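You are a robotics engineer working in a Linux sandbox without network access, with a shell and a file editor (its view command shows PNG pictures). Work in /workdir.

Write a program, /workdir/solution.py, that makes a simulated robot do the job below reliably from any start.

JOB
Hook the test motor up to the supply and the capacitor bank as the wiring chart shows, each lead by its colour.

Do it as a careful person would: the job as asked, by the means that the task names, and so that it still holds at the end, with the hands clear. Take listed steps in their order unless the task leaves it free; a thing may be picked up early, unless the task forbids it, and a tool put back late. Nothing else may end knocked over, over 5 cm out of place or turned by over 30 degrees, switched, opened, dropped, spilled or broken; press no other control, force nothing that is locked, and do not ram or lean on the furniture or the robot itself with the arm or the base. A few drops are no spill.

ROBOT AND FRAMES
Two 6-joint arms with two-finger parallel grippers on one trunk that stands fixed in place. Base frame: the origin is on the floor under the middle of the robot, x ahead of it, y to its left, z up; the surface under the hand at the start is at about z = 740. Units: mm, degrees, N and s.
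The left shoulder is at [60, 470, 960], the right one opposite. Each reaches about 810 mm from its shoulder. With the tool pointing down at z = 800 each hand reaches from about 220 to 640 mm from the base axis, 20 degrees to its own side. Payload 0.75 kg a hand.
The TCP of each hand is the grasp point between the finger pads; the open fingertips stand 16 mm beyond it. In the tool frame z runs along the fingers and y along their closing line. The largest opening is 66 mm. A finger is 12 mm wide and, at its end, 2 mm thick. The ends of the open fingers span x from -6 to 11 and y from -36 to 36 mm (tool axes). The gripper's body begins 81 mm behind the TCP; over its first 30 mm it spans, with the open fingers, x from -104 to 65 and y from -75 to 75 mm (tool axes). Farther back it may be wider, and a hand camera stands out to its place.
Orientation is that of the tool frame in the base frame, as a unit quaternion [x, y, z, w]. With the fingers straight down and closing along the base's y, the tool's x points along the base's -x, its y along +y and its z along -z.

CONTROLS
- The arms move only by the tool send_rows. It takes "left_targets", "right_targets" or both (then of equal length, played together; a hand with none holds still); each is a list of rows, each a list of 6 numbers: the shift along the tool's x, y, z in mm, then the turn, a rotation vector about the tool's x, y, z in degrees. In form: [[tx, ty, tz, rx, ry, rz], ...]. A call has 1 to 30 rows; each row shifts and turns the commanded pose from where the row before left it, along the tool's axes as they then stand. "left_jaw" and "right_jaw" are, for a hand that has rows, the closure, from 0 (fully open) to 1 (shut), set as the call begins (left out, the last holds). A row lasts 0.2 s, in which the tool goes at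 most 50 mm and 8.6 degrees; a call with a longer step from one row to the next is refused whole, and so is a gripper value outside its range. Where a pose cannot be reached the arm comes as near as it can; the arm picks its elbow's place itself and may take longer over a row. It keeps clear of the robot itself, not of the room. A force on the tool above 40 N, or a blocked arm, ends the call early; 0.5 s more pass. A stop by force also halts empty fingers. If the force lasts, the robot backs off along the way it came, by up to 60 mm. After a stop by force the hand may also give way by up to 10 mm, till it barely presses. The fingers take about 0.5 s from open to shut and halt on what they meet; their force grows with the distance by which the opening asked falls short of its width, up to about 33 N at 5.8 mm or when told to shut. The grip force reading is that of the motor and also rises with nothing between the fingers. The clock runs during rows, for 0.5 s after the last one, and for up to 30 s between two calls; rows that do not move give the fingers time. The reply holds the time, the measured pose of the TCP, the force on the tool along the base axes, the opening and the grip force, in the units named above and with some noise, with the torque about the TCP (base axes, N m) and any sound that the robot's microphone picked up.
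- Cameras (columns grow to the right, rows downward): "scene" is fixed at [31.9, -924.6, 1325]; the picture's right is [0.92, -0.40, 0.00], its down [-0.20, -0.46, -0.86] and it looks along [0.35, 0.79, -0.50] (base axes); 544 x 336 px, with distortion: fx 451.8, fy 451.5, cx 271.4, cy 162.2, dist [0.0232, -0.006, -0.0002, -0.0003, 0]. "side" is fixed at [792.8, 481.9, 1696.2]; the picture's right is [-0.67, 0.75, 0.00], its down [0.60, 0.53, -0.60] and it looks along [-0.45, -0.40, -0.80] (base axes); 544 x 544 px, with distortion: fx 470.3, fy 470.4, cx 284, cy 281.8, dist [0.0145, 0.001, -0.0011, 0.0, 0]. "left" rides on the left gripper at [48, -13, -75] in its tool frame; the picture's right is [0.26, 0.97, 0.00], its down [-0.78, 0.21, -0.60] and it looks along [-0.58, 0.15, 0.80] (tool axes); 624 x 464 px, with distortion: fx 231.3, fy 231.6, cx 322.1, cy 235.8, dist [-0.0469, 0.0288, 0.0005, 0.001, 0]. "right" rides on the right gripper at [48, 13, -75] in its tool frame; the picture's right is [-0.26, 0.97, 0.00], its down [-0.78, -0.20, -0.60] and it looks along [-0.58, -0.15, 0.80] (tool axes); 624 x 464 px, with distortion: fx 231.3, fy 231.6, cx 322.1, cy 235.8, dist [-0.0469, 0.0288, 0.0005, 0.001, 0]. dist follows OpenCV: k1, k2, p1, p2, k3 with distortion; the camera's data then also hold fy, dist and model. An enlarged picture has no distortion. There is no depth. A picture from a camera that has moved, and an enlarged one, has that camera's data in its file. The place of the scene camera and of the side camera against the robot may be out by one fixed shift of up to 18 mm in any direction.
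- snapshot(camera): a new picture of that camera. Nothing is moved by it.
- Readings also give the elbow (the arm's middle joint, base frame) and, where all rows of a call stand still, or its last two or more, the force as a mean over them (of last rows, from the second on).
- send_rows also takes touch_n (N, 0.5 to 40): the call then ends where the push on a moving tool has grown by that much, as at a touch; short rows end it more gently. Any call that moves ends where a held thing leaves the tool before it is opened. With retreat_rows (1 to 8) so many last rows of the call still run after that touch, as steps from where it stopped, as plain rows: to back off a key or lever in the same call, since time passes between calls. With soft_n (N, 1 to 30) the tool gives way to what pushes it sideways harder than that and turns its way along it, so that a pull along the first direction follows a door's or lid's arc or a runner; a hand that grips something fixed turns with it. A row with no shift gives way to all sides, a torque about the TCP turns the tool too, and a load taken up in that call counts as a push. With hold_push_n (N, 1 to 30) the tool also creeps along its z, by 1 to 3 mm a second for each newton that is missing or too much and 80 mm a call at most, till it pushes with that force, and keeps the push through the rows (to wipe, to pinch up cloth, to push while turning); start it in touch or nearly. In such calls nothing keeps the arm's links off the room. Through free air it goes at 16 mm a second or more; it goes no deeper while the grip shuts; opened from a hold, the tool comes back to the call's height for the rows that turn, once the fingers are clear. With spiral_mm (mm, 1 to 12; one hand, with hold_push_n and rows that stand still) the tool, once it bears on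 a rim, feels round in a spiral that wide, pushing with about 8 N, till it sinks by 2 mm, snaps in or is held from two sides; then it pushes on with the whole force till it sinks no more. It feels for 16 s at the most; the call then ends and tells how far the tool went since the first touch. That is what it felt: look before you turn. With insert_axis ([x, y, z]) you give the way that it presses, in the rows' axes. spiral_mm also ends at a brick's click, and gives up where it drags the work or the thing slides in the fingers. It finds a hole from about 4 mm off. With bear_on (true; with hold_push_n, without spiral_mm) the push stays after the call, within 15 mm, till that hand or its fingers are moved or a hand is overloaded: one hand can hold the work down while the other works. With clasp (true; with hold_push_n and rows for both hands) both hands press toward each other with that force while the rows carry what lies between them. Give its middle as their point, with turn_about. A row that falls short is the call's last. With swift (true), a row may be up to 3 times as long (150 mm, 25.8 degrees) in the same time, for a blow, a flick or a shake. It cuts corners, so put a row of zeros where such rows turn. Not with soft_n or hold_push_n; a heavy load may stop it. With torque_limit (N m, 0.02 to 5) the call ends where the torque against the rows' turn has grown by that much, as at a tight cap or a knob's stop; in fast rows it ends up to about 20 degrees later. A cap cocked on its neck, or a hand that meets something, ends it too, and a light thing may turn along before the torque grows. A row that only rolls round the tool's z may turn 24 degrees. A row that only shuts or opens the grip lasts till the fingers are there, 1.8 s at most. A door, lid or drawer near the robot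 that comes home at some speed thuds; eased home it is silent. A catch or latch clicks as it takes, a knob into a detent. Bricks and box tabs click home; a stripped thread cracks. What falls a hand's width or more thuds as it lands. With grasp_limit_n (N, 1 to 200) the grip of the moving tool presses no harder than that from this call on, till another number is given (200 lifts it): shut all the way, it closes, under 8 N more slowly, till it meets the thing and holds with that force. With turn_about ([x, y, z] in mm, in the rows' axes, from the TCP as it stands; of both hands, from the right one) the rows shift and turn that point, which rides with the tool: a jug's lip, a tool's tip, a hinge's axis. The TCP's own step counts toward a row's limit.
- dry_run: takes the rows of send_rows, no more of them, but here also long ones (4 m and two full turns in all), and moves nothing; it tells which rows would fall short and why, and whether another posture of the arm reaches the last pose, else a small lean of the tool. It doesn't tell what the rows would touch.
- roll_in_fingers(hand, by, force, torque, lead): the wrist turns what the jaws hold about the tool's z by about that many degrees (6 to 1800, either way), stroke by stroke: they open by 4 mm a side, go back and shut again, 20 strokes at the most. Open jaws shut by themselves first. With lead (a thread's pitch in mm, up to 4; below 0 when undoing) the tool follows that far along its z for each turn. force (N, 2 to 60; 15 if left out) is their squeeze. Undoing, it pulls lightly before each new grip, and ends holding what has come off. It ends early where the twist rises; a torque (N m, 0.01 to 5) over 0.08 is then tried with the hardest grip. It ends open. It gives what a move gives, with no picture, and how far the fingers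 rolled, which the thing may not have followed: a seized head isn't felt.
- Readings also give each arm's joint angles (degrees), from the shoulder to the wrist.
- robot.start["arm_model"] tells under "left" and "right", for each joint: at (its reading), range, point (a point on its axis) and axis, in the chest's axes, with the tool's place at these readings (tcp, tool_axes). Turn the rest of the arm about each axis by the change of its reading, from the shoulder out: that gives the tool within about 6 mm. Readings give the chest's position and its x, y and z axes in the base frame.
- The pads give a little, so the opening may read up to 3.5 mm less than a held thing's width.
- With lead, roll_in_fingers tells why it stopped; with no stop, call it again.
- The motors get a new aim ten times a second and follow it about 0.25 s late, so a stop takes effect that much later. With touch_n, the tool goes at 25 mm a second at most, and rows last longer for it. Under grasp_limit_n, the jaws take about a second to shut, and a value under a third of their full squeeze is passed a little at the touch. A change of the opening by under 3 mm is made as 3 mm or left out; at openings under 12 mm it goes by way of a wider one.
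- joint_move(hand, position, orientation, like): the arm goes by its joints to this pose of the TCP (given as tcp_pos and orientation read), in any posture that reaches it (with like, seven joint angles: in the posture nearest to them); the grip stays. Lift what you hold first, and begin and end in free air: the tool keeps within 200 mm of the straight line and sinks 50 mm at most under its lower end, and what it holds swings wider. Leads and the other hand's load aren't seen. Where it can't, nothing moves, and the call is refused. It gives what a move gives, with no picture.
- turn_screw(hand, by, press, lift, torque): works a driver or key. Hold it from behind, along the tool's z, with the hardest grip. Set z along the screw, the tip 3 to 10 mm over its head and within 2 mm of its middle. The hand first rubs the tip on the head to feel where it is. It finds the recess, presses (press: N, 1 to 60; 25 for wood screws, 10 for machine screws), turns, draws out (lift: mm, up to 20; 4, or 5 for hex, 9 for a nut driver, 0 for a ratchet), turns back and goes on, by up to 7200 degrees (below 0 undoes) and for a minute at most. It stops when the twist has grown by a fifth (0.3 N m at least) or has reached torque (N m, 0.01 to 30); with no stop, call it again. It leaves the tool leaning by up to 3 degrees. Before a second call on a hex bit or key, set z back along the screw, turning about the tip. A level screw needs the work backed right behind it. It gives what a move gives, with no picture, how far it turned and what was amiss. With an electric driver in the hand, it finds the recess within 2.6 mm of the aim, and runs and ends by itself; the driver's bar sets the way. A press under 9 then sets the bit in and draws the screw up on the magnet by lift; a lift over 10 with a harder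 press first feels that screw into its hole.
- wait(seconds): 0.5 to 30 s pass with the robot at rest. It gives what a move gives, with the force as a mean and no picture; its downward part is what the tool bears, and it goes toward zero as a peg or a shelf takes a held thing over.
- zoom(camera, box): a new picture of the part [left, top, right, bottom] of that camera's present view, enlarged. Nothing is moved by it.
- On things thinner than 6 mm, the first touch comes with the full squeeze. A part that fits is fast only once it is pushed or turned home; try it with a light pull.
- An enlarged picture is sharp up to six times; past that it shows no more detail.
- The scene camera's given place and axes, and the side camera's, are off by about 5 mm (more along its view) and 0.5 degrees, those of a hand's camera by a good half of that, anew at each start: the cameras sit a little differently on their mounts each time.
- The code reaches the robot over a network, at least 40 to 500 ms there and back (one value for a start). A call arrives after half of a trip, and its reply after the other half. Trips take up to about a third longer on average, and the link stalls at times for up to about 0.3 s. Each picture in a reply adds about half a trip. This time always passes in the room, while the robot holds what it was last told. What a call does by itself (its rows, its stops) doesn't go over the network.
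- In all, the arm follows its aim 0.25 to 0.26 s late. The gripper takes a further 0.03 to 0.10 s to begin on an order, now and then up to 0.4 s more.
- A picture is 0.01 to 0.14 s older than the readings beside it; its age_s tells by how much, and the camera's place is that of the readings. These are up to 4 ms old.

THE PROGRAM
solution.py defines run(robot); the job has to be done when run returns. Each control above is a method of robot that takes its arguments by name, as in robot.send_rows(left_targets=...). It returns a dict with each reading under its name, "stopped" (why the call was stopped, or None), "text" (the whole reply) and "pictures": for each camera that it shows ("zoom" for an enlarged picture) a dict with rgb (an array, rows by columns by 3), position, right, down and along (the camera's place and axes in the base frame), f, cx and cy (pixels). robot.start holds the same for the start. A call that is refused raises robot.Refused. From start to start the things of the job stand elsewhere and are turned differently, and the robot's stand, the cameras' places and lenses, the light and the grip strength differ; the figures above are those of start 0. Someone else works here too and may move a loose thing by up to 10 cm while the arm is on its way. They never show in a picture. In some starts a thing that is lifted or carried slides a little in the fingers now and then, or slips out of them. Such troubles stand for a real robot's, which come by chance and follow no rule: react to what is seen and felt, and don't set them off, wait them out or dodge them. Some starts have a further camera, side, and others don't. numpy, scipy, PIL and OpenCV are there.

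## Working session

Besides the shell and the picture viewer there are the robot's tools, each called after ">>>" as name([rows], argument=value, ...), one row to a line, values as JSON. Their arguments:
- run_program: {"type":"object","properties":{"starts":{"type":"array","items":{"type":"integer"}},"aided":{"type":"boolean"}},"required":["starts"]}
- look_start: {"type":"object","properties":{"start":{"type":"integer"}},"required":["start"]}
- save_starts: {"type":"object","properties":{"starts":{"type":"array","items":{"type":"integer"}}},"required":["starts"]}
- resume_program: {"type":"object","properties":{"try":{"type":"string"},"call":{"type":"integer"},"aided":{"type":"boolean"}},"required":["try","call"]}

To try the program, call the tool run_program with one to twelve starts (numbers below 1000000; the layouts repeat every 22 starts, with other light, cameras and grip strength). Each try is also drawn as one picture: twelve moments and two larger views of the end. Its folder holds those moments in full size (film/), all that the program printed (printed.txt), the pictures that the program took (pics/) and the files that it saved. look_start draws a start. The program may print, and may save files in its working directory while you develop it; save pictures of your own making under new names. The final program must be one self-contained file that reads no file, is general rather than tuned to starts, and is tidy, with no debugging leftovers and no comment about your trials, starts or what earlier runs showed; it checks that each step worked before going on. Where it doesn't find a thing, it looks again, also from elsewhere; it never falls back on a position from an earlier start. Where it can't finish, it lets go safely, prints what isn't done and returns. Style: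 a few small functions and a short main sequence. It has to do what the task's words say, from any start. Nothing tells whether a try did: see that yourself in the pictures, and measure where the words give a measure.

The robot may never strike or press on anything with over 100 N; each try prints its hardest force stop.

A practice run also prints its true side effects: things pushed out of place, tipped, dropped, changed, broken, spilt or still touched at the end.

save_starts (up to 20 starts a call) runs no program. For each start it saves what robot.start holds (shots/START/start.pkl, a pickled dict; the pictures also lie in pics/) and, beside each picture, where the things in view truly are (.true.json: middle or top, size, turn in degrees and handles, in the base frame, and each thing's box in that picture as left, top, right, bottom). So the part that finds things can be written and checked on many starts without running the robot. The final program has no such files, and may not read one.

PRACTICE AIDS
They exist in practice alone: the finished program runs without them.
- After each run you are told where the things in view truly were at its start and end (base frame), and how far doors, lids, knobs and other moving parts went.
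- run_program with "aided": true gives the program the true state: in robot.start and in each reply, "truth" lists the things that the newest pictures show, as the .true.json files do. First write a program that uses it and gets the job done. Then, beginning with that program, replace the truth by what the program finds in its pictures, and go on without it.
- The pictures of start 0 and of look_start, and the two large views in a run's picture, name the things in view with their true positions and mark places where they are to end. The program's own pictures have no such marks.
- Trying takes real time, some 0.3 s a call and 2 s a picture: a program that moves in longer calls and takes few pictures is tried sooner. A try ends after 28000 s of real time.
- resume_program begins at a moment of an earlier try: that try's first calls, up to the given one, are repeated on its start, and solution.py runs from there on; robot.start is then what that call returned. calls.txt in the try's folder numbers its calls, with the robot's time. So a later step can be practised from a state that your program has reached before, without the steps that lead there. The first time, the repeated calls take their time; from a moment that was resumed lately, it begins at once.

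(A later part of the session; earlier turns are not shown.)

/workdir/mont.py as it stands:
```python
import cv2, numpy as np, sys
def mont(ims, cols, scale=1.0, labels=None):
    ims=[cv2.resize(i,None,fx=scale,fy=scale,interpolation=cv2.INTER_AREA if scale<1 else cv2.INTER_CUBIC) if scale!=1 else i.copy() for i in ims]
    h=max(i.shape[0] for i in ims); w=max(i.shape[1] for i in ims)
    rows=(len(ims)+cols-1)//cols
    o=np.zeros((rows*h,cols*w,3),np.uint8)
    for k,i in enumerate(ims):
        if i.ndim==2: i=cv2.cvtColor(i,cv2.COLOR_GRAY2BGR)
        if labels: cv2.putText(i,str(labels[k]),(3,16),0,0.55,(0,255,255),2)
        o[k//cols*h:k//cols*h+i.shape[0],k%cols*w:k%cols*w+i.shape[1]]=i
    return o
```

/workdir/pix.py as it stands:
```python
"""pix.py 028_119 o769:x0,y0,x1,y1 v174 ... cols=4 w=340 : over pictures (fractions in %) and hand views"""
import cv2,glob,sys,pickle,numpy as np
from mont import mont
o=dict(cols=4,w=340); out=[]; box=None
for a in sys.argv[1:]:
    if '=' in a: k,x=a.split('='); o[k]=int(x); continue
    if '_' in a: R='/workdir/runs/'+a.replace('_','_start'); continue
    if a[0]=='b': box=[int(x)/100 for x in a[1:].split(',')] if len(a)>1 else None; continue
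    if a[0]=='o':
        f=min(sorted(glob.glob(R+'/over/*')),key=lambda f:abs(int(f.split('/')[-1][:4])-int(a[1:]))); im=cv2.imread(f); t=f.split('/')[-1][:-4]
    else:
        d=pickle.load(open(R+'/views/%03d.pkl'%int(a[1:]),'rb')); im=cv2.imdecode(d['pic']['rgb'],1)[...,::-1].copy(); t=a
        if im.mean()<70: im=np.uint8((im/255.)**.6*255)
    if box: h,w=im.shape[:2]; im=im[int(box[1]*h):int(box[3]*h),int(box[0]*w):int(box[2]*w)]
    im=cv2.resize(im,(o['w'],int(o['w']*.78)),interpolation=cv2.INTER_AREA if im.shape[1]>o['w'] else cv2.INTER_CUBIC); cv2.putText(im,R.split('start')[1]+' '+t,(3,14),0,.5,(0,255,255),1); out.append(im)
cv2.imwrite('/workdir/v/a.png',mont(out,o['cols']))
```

View /workdir/v/a.png

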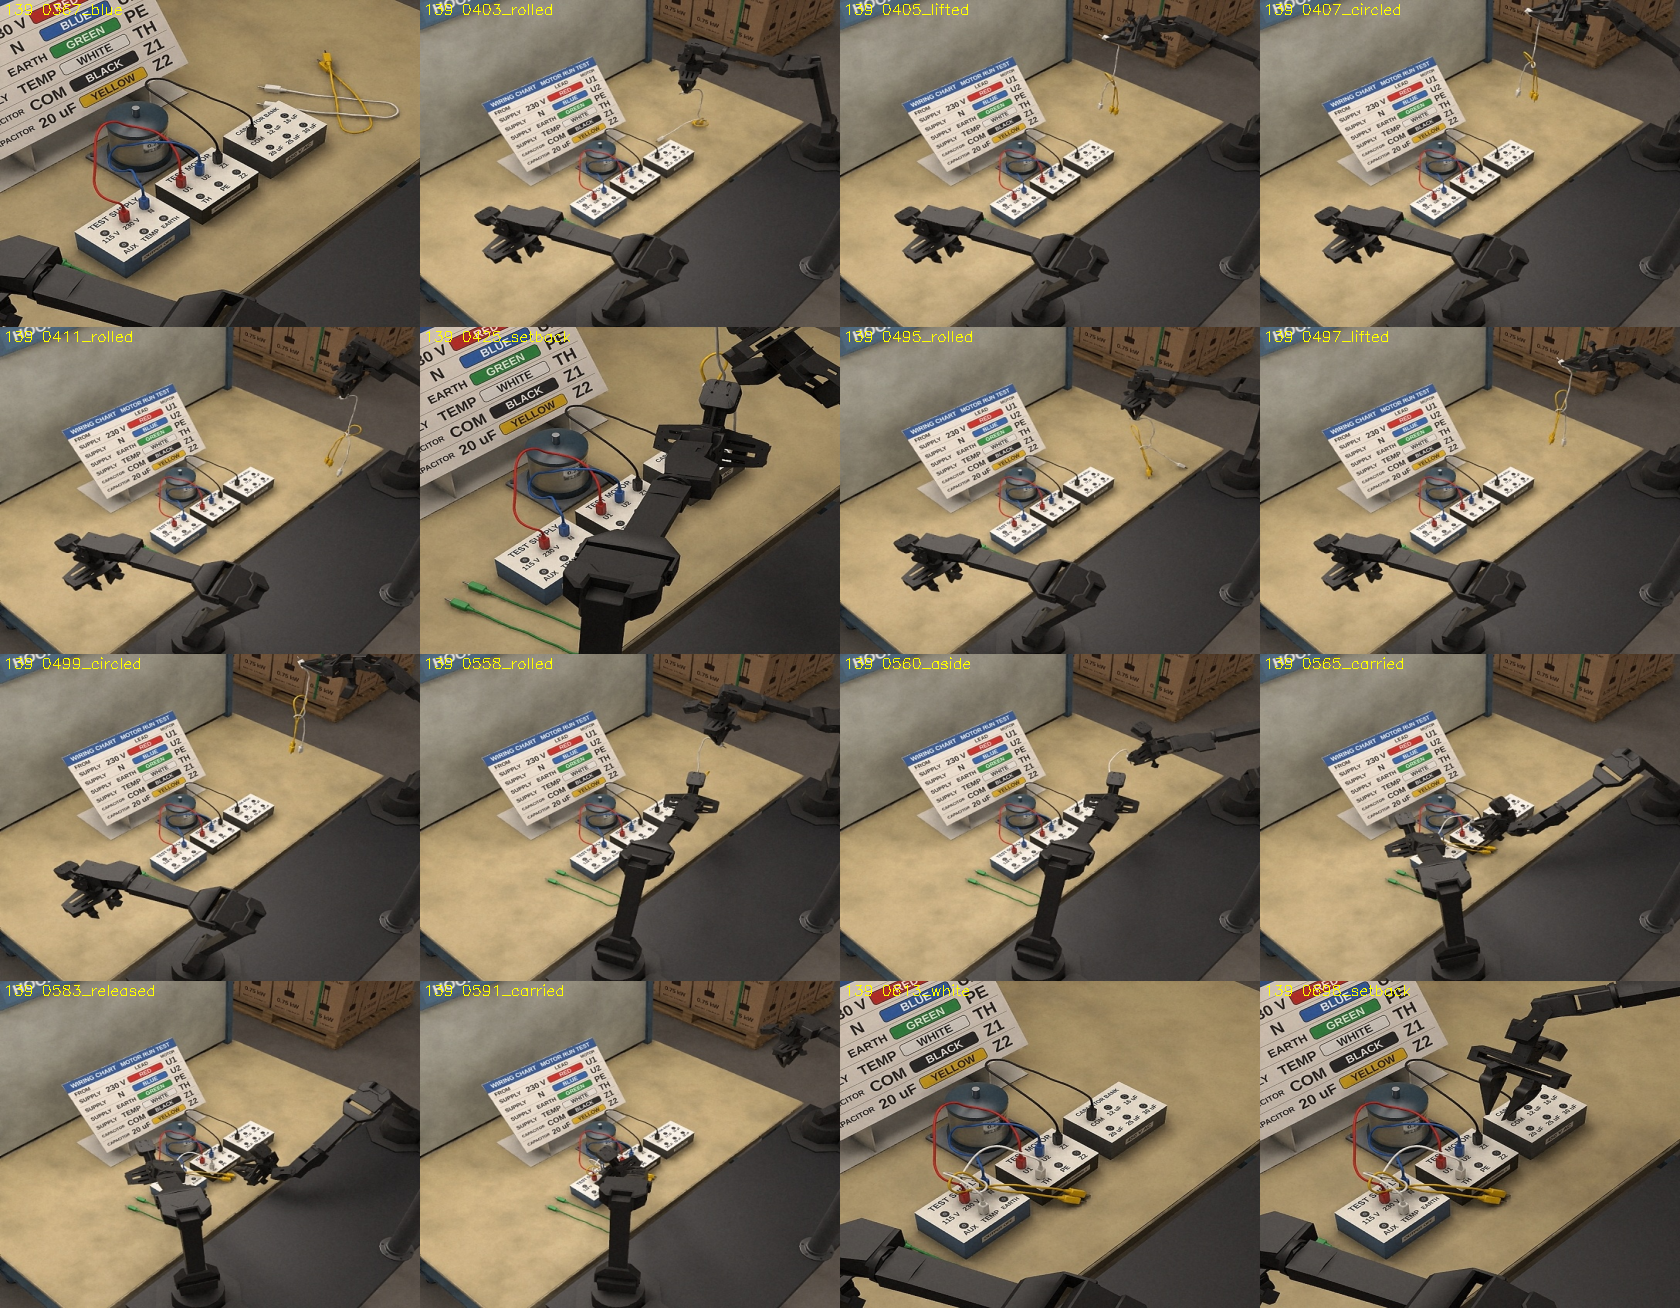

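```bash
cd /workdir; cat src/f_bench.py src/g_plan.py src/h_search.py
```

```text
def hand_pose(heading, lean):
    """The hand pointing down and leaning toward a heading, with its camera on that side."""
    return turn("z", heading) @ turn("y", 180 - lean) @ turn("z", 180)


def hand_points(gap):
    """Points on the outside of the hand, in the tool frame."""
    levels = ((16.5, -5.5, 1.5), (-2, -9, 9), (-20, -13, 17), (-33, -15, 30), (-50, -22, 33), (-70, -22, 33))
    finger = np.vstack([block((6, back), (gap / 2, gap / 2 + thick), (z,)) for z, back, thick in levels])
    return np.vstack([finger, finger * (1, -1, 1), block((40, 52, 64), (-26, 0, 26), (-64, -80, -100)),
                      block((-25, 25), range(-75, 76, 15), (-78, -111)),
                      *(block((x,), (-24, 0, 24), (z,)) for x, z in ((-55, -84), (-80, -86), (-104, -92), (-115, -117), (-78, -136))),
                      block((-32, 32), (-32, 32), (-140, -170, -200, -230))])


def platform_distance(points):
    return np.maximum(points[..., 0] - 172, points[..., 2] - 832)


class Bench:
    """What is known of the bench: where the panel stands, and which sockets hold a plug."""

    def __init__(self, arms):
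        self.arms, self.panel, self.sightings, self.chart_front = arms, None, [], {1: 205.0, -1: 205.0}
        self.filled, self.unsure = {}, set()  # the yaw of the plug in each socket, and where it may not be home

    @property
    def table(self):
        return self.panel[2, 3] - BOX_HEIGHT

    def other(self, arm):
        return next(other for other in self.arms.values() if other is not arm)

    def solids(self, cords=0):
        """The lower and upper corners of all that stands on the bench, in the panel's frame."""
        floor = -BOX_HEIGHT
        solids = [((-67, y - 69, floor), (35, y + 69, z)) for y, z, _ in BOXES.values()]
        solids += [((75, -65, floor), (202, 65, -43)), ((35, -55, floor), (100, 0, -25)), ((88, -48, floor), (186, 48, 100))]
        for side, front in self.chart_front.items():
            y = sorted((0, 265 * side))
            solids += [((front + 0.5 * max(top - 90, 0), y[0], floor), (600, y[1], top)) for top in (90, 170, 250, 330)]
        solids += [(SOCKETS[name] - (8 + cords, 8 + cords, 0), SOCKETS[name] + (8 + cords, 8 + cords, 38 + cords))
                   for name in self.filled]
        return np.array(solids, float)

    def distance(self, points, cords=0):
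        """How far each point is from the things on the bench and from the robot's own platform."""
        solids, local = self.solids(cords), place(inv(self.panel), points)[..., None, :]
        outside = np.maximum(solids[:, 0] - local, local - solids[:, 1])
        things = (norm(outside.clip(0), axis=-1) + outside.max(-1).clip(None, 0)).min(-1)
        return np.minimum(things, platform_distance(points))

    def floor(self, point):
        """The height of what a thing at this place would lie on."""
        at = place(inv(self.panel), point)[:2]
        tops = [high[2] for low, high in self.solids()[:6] if np.all(low[:2] < at) and np.all(at < high[:2])]
        return self.panel[2, 3] + max(tops, default=-BOX_HEIGHT)

    def note_free(self, point):
        """Takes the chart's stand to begin only behind a point at which a plug lies."""
        x, y, _ = place(inv(self.panel), point)
        if abs(y) < 290:
            self.chart_front[np.sign(y)] = max(self.chart_front[np.sign(y)], x + 45)

    def within(self, point):
        x, y, _ = place(inv(self.panel), point)
        return -230 < x < 300 and abs(y) < 680

    def room(self, pose, gap, cords=0):
        """The room that is left round a hand at this pose; the fingertips may reach the table."""
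        local = hand_points(gap)
        points = place(pose, local) + 10 * UP * (local[:, 2:] > 0)
        above = np.where(local[:, 2] > -30, np.inf, points[:, 2] - self.table)
        return (np.minimum(self.distance(points, cords), above) - 0.04 * norm(local, axis=1)).min()

    def path_room(self, arm, path, gap, cords=0):
        poses = [arm.forward(q) for a, b in zip(path, path[1:])
                 for q in np.linspace(a, b, int(np.abs((b - a) * (3, 3, 3, 1, 1, 1)).max() / 8) + 2)[1:]]
        return min(min(self.room(pose, gap, cords), pose[2, 3] - self.table) for pose in poses)

    def sight_panel(self, arm, view, doubt):
        """Finds the panel in a picture, near where it is expected, and learns from it; tells whether it could."""
        guess = search_panel(view, self.panel, np.array([3, 3, 3, 1, 1, 1]) * doubt)
        fits = [fit_shape([view], SOCKET_RINGS, guess @ shift(x, y, 0), np.array([4, 4, 4, 1.5, 1.5, 1.5]) * doubt,
                          dark_edge, (3.5, 2.5, 1.5, 0.7)) for x, y in product((0, -40, 40), (0, -42, 42))]
        (_, rival), (pose, shares) = sorted(fits, key=lambda fit: (fit[1] > 0.7).sum())[-2:]
        centres = np.array(list(SOCKETS.values()))[shares > 0.7]
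        log('  sight', arm.name, view.n, len(centres), (rival > 0.7).sum())
        if len(centres) < max(8, (rival > 0.7).sum() + 2):
            return False
        rays = place(inv(view.camera) @ pose, centres)
        self.sightings.append((arm.name, arm.joints, centres, rays / norm(rays, axis=1)[:, None]))
        if self.calibrate() < 0.6:
            return True
        log('  dropped')
        self.sightings.pop()
        self.calibrate()
        return False

    def calibrate(self):
        """Finds the joints' offsets, the cameras' seats and the panel's place that agree with all sightings."""
        spread = np.r_[np.tile([1.2, 0.5, 0.7, 3, 2.5, 3, 2.5, 2.5, 2.5, 0.3, 0.3, 0.3], 2), 50, 50, 2, 5]
        prior = np.r_[np.zeros(24), self.panel[:2, 3], PANEL_Z, 0]

        def misses(x):
            self.arms["left"].errors, self.arms["right"].errors = x[:12], x[12:24]
            self.panel = shift(x[24:27]) @ turn("z", x[27])
            cameras = [self.arms[name].forward(q) @ self.arms[name].mount for name, q, _, _ in self.sightings]
            seen = [place(inv(camera) @ self.panel, s[2]) for camera, s in zip(cameras, self.sightings)]
            return np.concatenate([(x - prior) / spread] + [(at / norm(at, axis=1)[:, None] - s[3]).ravel() / 0.004
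                                                            for at, s in zip(seen, self.sightings)])

        start = np.r_[self.arms["left"].errors, self.arms["right"].errors, self.panel[:3, 3], azimuth(self.panel[:, 0])]
        best = least_squares(misses, start, x_scale=spread, loss="soft_l1", f_scale=2, ftol=1e-4, max_nfev=30).x
        return np.sqrt(np.mean(misses(best) ** 2))


def viewpoints(bench, arm, target, distance, turns):
    """Clear postures from which the camera has the target in the open part of its picture, the nearest first."""
    found = []
    for heading, lean in turns:
        pose = hand_pose(heading, lean)
        pose[:3, 3] = target - place(pose, arm.mount[:3, 3] + distance * np.array([-0.31, 0.06 * arm.side, 0.95]))
        if pose[2, 3] > bench.table + 60 and bench.room(pose, 66, cords=40) > 25:
            found += arm.postures(pose, margin=8)
    return sorted(found, key=lambda q: np.abs(q - arm.joints).sum())


def home(arm):
    return arm.solve(shift(280, 540 * arm.side, 1040) @ hand_pose(180, 0))


def travel(bench, arm, goal):
    """Takes the empty hand to a posture, over whatever is in the way."""
    start = arm.joints
    up, down = (arm.displaced(q, UP * max(bench.table + 220 - arm.forward(q)[2, 3], 0)) for q in (start, goal))
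    enough = min(25, *(bench.room(arm.forward(q), arm.gap, cords=30) - 1 for q in (start, goal)))
    raised = [np.r_[q[0], home(arm)[1:3], q[3:]] for q in (up, down)]
    path = max(([up, down, goal], [up, *raised, down, goal]),
               key=lambda path: min(bench.path_room(arm, [start, *path], arm.gap, cords=30), enough))
    arm.move(*path, speed=240)


def calibrate_arm(bench, arm):
    """Shows the panel to a hand's camera from a round of viewpoints; tells whether it was seen often enough."""
    seen = 0
    for heading, lean, distance in CALIBRATION_VIEWS:
        turns = [((heading + change) * arm.side, lean) for change in (0, -20, 20)]
        for q in viewpoints(bench, arm, place(bench.panel, (-20, 80 * arm.side, 0)), distance, turns)[:1]:
            travel(bench, arm, q)
            seen += bench.sight_panel(arm, arm.look(), doubt=3 if seen < 3 else 1)
    travel(bench, arm, home(arm))
    return seen >= 4


def get_bearings(bench):
    """Finds the panel, and calibrates both arms on it."""
    for arm in bench.arms.values():
        arm.move(home(arm))
        view = arm.look()
        ground = top_view(view, view.tones, (280, 560 * arm.side - 260), (420, 560 * arm.side + 260), TABLE_Z, 0.2)[0]
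        arm.tint = np.median(ground.reshape(-1, 3), axis=0)
    for x, arm in product((330, 390), bench.arms.values()):
        arm.move(arm.solve(shift(x, 110 * arm.side, 1100) @ hand_pose(180, -10)))
        bench.panel, bench.sightings = spot_panel(arm.look()), []
        log('panel', untwist(bench.panel))
        if calibrate_arm(bench, arm) and calibrate_arm(bench, bench.other(arm)):
            return
    raise Setback("the sockets are not in sight")


CALIBRATION_VIEWS = [(-160, 10, 270), (-160, -15, 220), (-100, 20, 230), (-60, 45, 260), (-20, 20, 200),
                     (20, 40, 240), (70, 10, 220), (140, -10, 260)]


# Lean of the hand toward the cord, turn about the vertical and lean to the side.
GRIPS = list(product((35, 28), (8, -8), (0,))) + list(product((35, 28, 15, 0, -20, -35), (0,), (0, 12, -12, 26, -26)))
CATCH = shift(0, 0, -3.5) @ turn("y", 41 - 90) @ shift(0, 0, -6)  # the hand's pose in the frame of a hanging plug
LONGEST = 460.0  # how far one plug of a long lead hangs under the other


def opening(roll=0):
    """How wide the fingers come down on a plug; a hand that leans to the side would else reach over it."""
    return 28 - abs(roll) / 4


def hand_on_plug(lean, yaw=0, roll=0):
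    """The hand's pose in the frame of a lying plug, with the fingertips just down on what the plug lies on."""
    pose = shift(0, 0, -3) @ turn("x", yaw) @ turn("z", roll) @ turn("y", lean - 90) @ shift(0, 0, -11.5)
    tips = place(pose, block((-5.5, 5.5), (-opening(roll) / 2, opening(roll) / 2), (16.5,)))
    return shift(-6.5 - tips[:, 0].min(), 0, 0) @ pose


def levelled(plug):
    """A plug's pose without its roll, and without a slope that is too slight to matter."""
    slope = np.degrees(np.arcsin(plug[2, 2]))
    return lying(plug[:3, 3], azimuth(plug[:, 2])) @ turn("y", slope if abs(slope) > 12 else 0)


def seated(bench, socket, yaw=0.0):
    """A plug's pose in a socket; at no yaw its x is toward the robot."""
    return bench.panel @ shift(SOCKETS[socket]) @ turn("z", yaw) @ turn("y", 180) @ shift(0, 0, -14)


def ease(bench, arm, q, gap):
    """How comfortable a posture is: 0 at best, and less the nearer it is to a thing or to a limit of the arm."""
    room = bench.room(arm.forward(q), gap)
    limits = min((q - arm.low).min(), (arm.high - q).min(), q[4] - 3, q[2] - arm.crook - 12)
    return -np.inf if room < 0 else min(room - 12, 0) + min(limits - 15, 0)


def plugging_way(bench, arm, socket, held):
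    """The best way to have a plug in a socket, as (ease, posture, yaw)."""
    best = (-np.inf, None, None)
    for yaw in range(-70, 71, 10):
        hand = seated(bench, socket, yaw) @ inv(held)
        sinking = platform_distance(place(shift(-40 * UP) @ hand, hand_points(12))).min()  # a push aims that much lower
        for q, above in product(arm.postures(hand), arm.postures(shift(25 * UP) @ hand)):
            if np.abs(q - above).max() < 40:
                score = ease(bench, arm, q, 24) - abs(yaw) / 16 + min(sinking - 12, 0)
                best = max(best, (score, q, yaw), key=lambda way: way[0])
    return best


def taking_ways(bench, plug):
    """Ways to take a lying plug; best are those in which it can be plugged in without a change of grip."""
    ways = []
    for arm, (lean, yaw, roll) in product(bench.arms.values(), GRIPS):
        for q in arm.postures(plug @ hand_on_plug(lean, yaw, roll)):
            score = ease(bench, arm, q, opening(roll)) - abs(yaw) / 3 - roll ** 2 / 42
            score += (lean - 35) / 2 if lean >= 28 else -18 - abs(lean - 15) / 8
            ways.append(SimpleNamespace(score=score, arm=arm, plug=plug, grip=(lean, yaw, roll), posture=q))
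    return [way for way in ways if way.score > -np.inf]


def meeting_place(bench, giver, lead):
    """Where the lower plug of a raised lead is to hang: over the bare strip in front of the boxes, and anew after a setback."""
    y, z = [(50, 180), (20, 200), (80, 175), (0, 180), (60, 215)][lead.setbacks % 5]
    return np.array([place(bench.panel, (-120, 0, 0))[0], y * giver.side, bench.table + z])


def leeway(arm, lead, ahead, aside, up):
    """A step from one plug of a lead toward an arm's side, shortened for a short lead."""
    return np.array([ahead, aside * arm.side, up]) * min((lead.hang - 130) / 350, 1)


def hanging(arm, position, heading=0):
    """The pose of a plug that hangs pin down, facing an arm's side or, at a heading of 90, the robot."""
    return shift(position) @ turn("z", (heading - 90) * arm.side) @ turn("y", 180)


def following(arm, plug, heading=0):
    """A hanging plug's pose, turned only as far as a hand from that heading can turn after it."""
    plain = hanging(arm, plug[:3, 3], heading)
    turns = Rotation.from_matrix((inv(plain) @ plug)[:3, :3]).as_euler("XYZ", degrees=True)
    turns[2] = wrap(4 * turns[2]) / 4
    x, y, z = (turns - turns.clip((-3, -6, -3), (3, 0, 3))).clip((-45, -33, -28), (45, 2, 28))
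    return plain @ turn("x", x) @ turn("y", y) @ turn("z", z)


def best_heading(arm, plug):
    """From where to take a hanging plug: from the side, unless a hand cannot follow its tilt from there."""
    side, front = (np.degrees(norm(following(arm, plug, heading)[:3, 2] - plug[:3, 2])) for heading in (0, 90))
    log('  awkward', 0, side, front)
    return 90 if side > max(9, front + 2) else 0


def facing_posture(arm, position):
    """The posture in which a hand points to the other's side and has a plug that hangs at a position in its fingers."""
    return arm.toward(hanging(arm, position) @ CATCH, np.array([40.0, 20, 110, 50, 45, -80]))


def raised_posture(arm, lead, position, dip=0):
    """The posture in which the held plug stands about pin up, with the other end of its lead at a position.

    The hand points ahead and up, less steeply by dip, and is rolled so that coming down will not twist the cord.
    """
    top = shift(position + (lead.hang - 40) * UP) @ turn("z", 180) @ shift(18, 0, 0)
    for tilt in sorted(product(range(-60, 61, 10), repeat=2), key=lambda tilt: np.hypot(tilt[0], tilt[1] + dip)):
        for q in arm.postures(top @ twist((0, 0, 0, *tilt, 0)) @ shift(40 * UP) @ inv(arm.held)):
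            if q[3] < 0 and roll_of(q) < -90:
                return q
    raise Setback("the lead cannot be raised")


def roll_of(q):
    return q[3] + q[5]


def upright(arm, roll, position):
    """The posture with the fingers about straight down at a position."""
    down = arm.solve(shift(position) @ hand_pose(180, 0))
    down[2] = min(down[2], arm.high[2] - 4)
    down[3:] = 0, np.clip(180 - down[1] - down[2], 15, 120), np.clip(roll, -170, 170)
    return arm.displaced(down, position - arm.forward(down)[:3, 3])


def outstretched(arm, roll, position):
    """A posture with the wrist nearly straight, in which the hand reaches high up."""
    q = np.r_[arm.solve(shift(position) @ hand_pose(180, 0))[0], -10, 85, 0, 45, roll]
    return arm.displaced(q, position - arm.forward(q)[:3, 3])


def straight_path(arm, goal):
    """Postures that turn the wrist evenly on a straight way to a goal."""
    a, b = arm.pose[:3, 3], arm.forward(goal)[:3, 3]
    steps = [(arm.joints + share * (goal - arm.joints), a + share * (b - a)) for share in np.linspace(0, 1, 7)[1:-1]]
    return [arm.displaced(q, point - arm.forward(q)[:3, 3]) for q, point in steps] + [goal]


def wiring_order(bench, chart):
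    """The colours in an order that leaves the hands most room: the rear row of sockets before the front row."""
    def comfort(order):
        before, scores = dict(bench.filled), []
        for colour in order:
            for arm, socket in share_out(bench, chart[colour]).items():
                scores.append(plugging_way(bench, arm, socket, inv(CATCH))[0])
                bench.filled[socket] = 0
        bench.filled = before
        return -sum(score ** 2 for score in scores)

    rows = [[colour for colour in chart if (SOCKETS[chart[colour][1]][0] < 0) == front] for front in (False, True)]
    return [colour for row in rows for colour in max(permutations(row), key=comfort)]


def share_out(bench, sockets):
    """Which arm serves which socket of a lead, the motor's first."""
    outer, inner = sockets
    arm = bench.arms["left" if SOCKETS[outer][1] > 0 else "right"]
    return {bench.other(arm): inner, arm: outer}


SURVEYS = [(110, 330), (110, -330), (60, 500), (60, -500), (-130, 200), (-130, -200), (130, 170), (130, -170),
           (-130, 0), (-130, 420), (-130, -420), (0, 130), (0, -130)]


def send_home(bench, arm):
    if np.abs(arm.joints - home(arm)).max() > 5:
        travel(bench, arm, home(arm))


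def look_at(bench, target):
    """Takes the nearer hand to where it sees a point from above, and gives that arm, if either can."""
    for arm in sorted(bench.arms.values(), key=lambda arm: -arm.side * target[1]):
        for q in viewpoints(bench, arm, target, 310, product(range(0, 360, 30), (18, 35)))[:1]:
            send_home(bench, bench.other(arm))
            travel(bench, arm, q)
            return arm


def move_across(bench, arm, spot, first):
    """Takes the hand to where it sees a spot along another line than in a first picture; tells whether it could."""
    for q in viewpoints(bench, arm, spot, 280, product(range(0, 360, 20), (5, 20, 35))):
        if unit(spot - first.camera[:3, 3]) @ unit(spot - (arm.forward(q) @ arm.mount)[:3, 3]) < 0.94:
            travel(bench, arm, q)
            return True
    return False


def loose_view(bench, arm, *close_up):
    """A picture without the plugs that are in their sockets."""
    view = arm.look(*close_up)
    view.hide(PLUG, [seated(bench, *item) for item in bench.filled.items()])
    return view


def crowding(view, colour, plug):
    """How much of the ground on which the fingers will come down beside a plug is taken by other leads."""
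    ground = view.cover([place(plug, block((0,), (-20, 20), (-18, 22)))]) * (1 - view.cover([place(plug, 1.3 * BODY)]))
    others = np.max([view.likeness(other) for other in CHART if other != colour], axis=0)
    return (others * ground).sum() / (ground.sum() + 1)


def survey(bench, arm, colour, target):
    """The loose plugs of a colour that show from where the hand is, each with how crowded it lies."""
    plugs, sightings, floors = [], [], bench.table + np.arange(0, 73, 8)
    view = loose_view(bench, arm)
    spots = [pose[:3, 3] for _, pose in spot_lying([view], colour, target, 280, floors[:1]) if bench.within(pose[:3, 3])]
    for spot in sorted(spots, key=lambda spot: bench.floor(spot) > bench.table)[:6]:
        view = loose_view(bench, arm, spot, 110)
        if len(sightings) < 3 and spot_lying([view], colour, spot, 45, floors[:1]):
            sightings.append((spot, view))
    for spot, first in sightings:
        if any(norm(spot[:2] - plug[:2, 3]) < 16 for plug, _ in plugs):
            continue
        raised = spot + (first.camera[:3, 3] - spot) * 0.08
        views = [first, loose_view(bench, arm, raised, 130)] if move_across(bench, arm, raised, first) else [first]
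        for score, guess in spot_lying(views, colour, raised, 65, floors[:9 * len(views) - 8])[:6]:
            if all(norm((guess - plug)[:2, 3]) > 16 for plug, _ in plugs):
                plug = measure_lying(views, colour, score, guess)
                if plug is not None and bench.within(plug[:3, 3]) and bench.floor(plug[:3, 3]) < plug[2, 3] + 5:
                    height = plug[2, 3] - bench.floor(plug[:3, 3]) - 7
                    plugs.append((shift(-height * UP * (height < 7)) @ plug, crowding(first, colour, plug)))
    log(' plugs', [(place(inv(bench.panel), p[:3, 3]).round(), round(azimuth(p[:, 2])), round(np.degrees(np.arcsin(p[2, 2]))), round(c, 2)) for p, c in plugs])
    return plugs


def find_lead(bench, lead):
    """Looks round the bench, first where the lead was last, for a way to take it; setbacks vary the choice."""
    targets = [place(bench.panel, (x, y, -BOX_HEIGHT)) for x, y in SURVEYS]
    near = targets[int(SOCKETS[CHART[lead.colour][0]][1] < 0)] if lead.last_seen is None else lead.last_seen
    targets = [near] + [target for target in targets[:2] if norm(target - near) > 80] + targets[2:]
    ways = []
    for k, target in enumerate(targets):
        arm = look_at(bench, target + np.r_[RANDOM.normal(size=2), 0] * 8 * min(lead.setbacks, 4))
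        plugs = [] if arm is None else survey(bench, arm, lead.colour, target)
        for plug, _ in plugs:
            bench.note_free(plug[:3, 3])
        for plug, crowded in plugs:
            ways += [(way.score - 80 * crowded, way) for way in taking_ways(bench, levelled(plug))]
        if ways and max(score for score, _ in ways) > -40 - 5 * k:
            break
    if not ways:
        lead.setbacks += 4  # other leads had better go first
        raise Setback("no plug is in sight and within reach")
    return max(ways, key=lambda item: item[0] + 3 * min(lead.setbacks, 4) * RANDOM.normal())[1]
```

```bash
cd /workdir; python3 pix.py cols=2 w=800 029_139 b55,5,100,55 o367 b50,10,85,55 o403 o405 b o613
```

```text
(no output)
```

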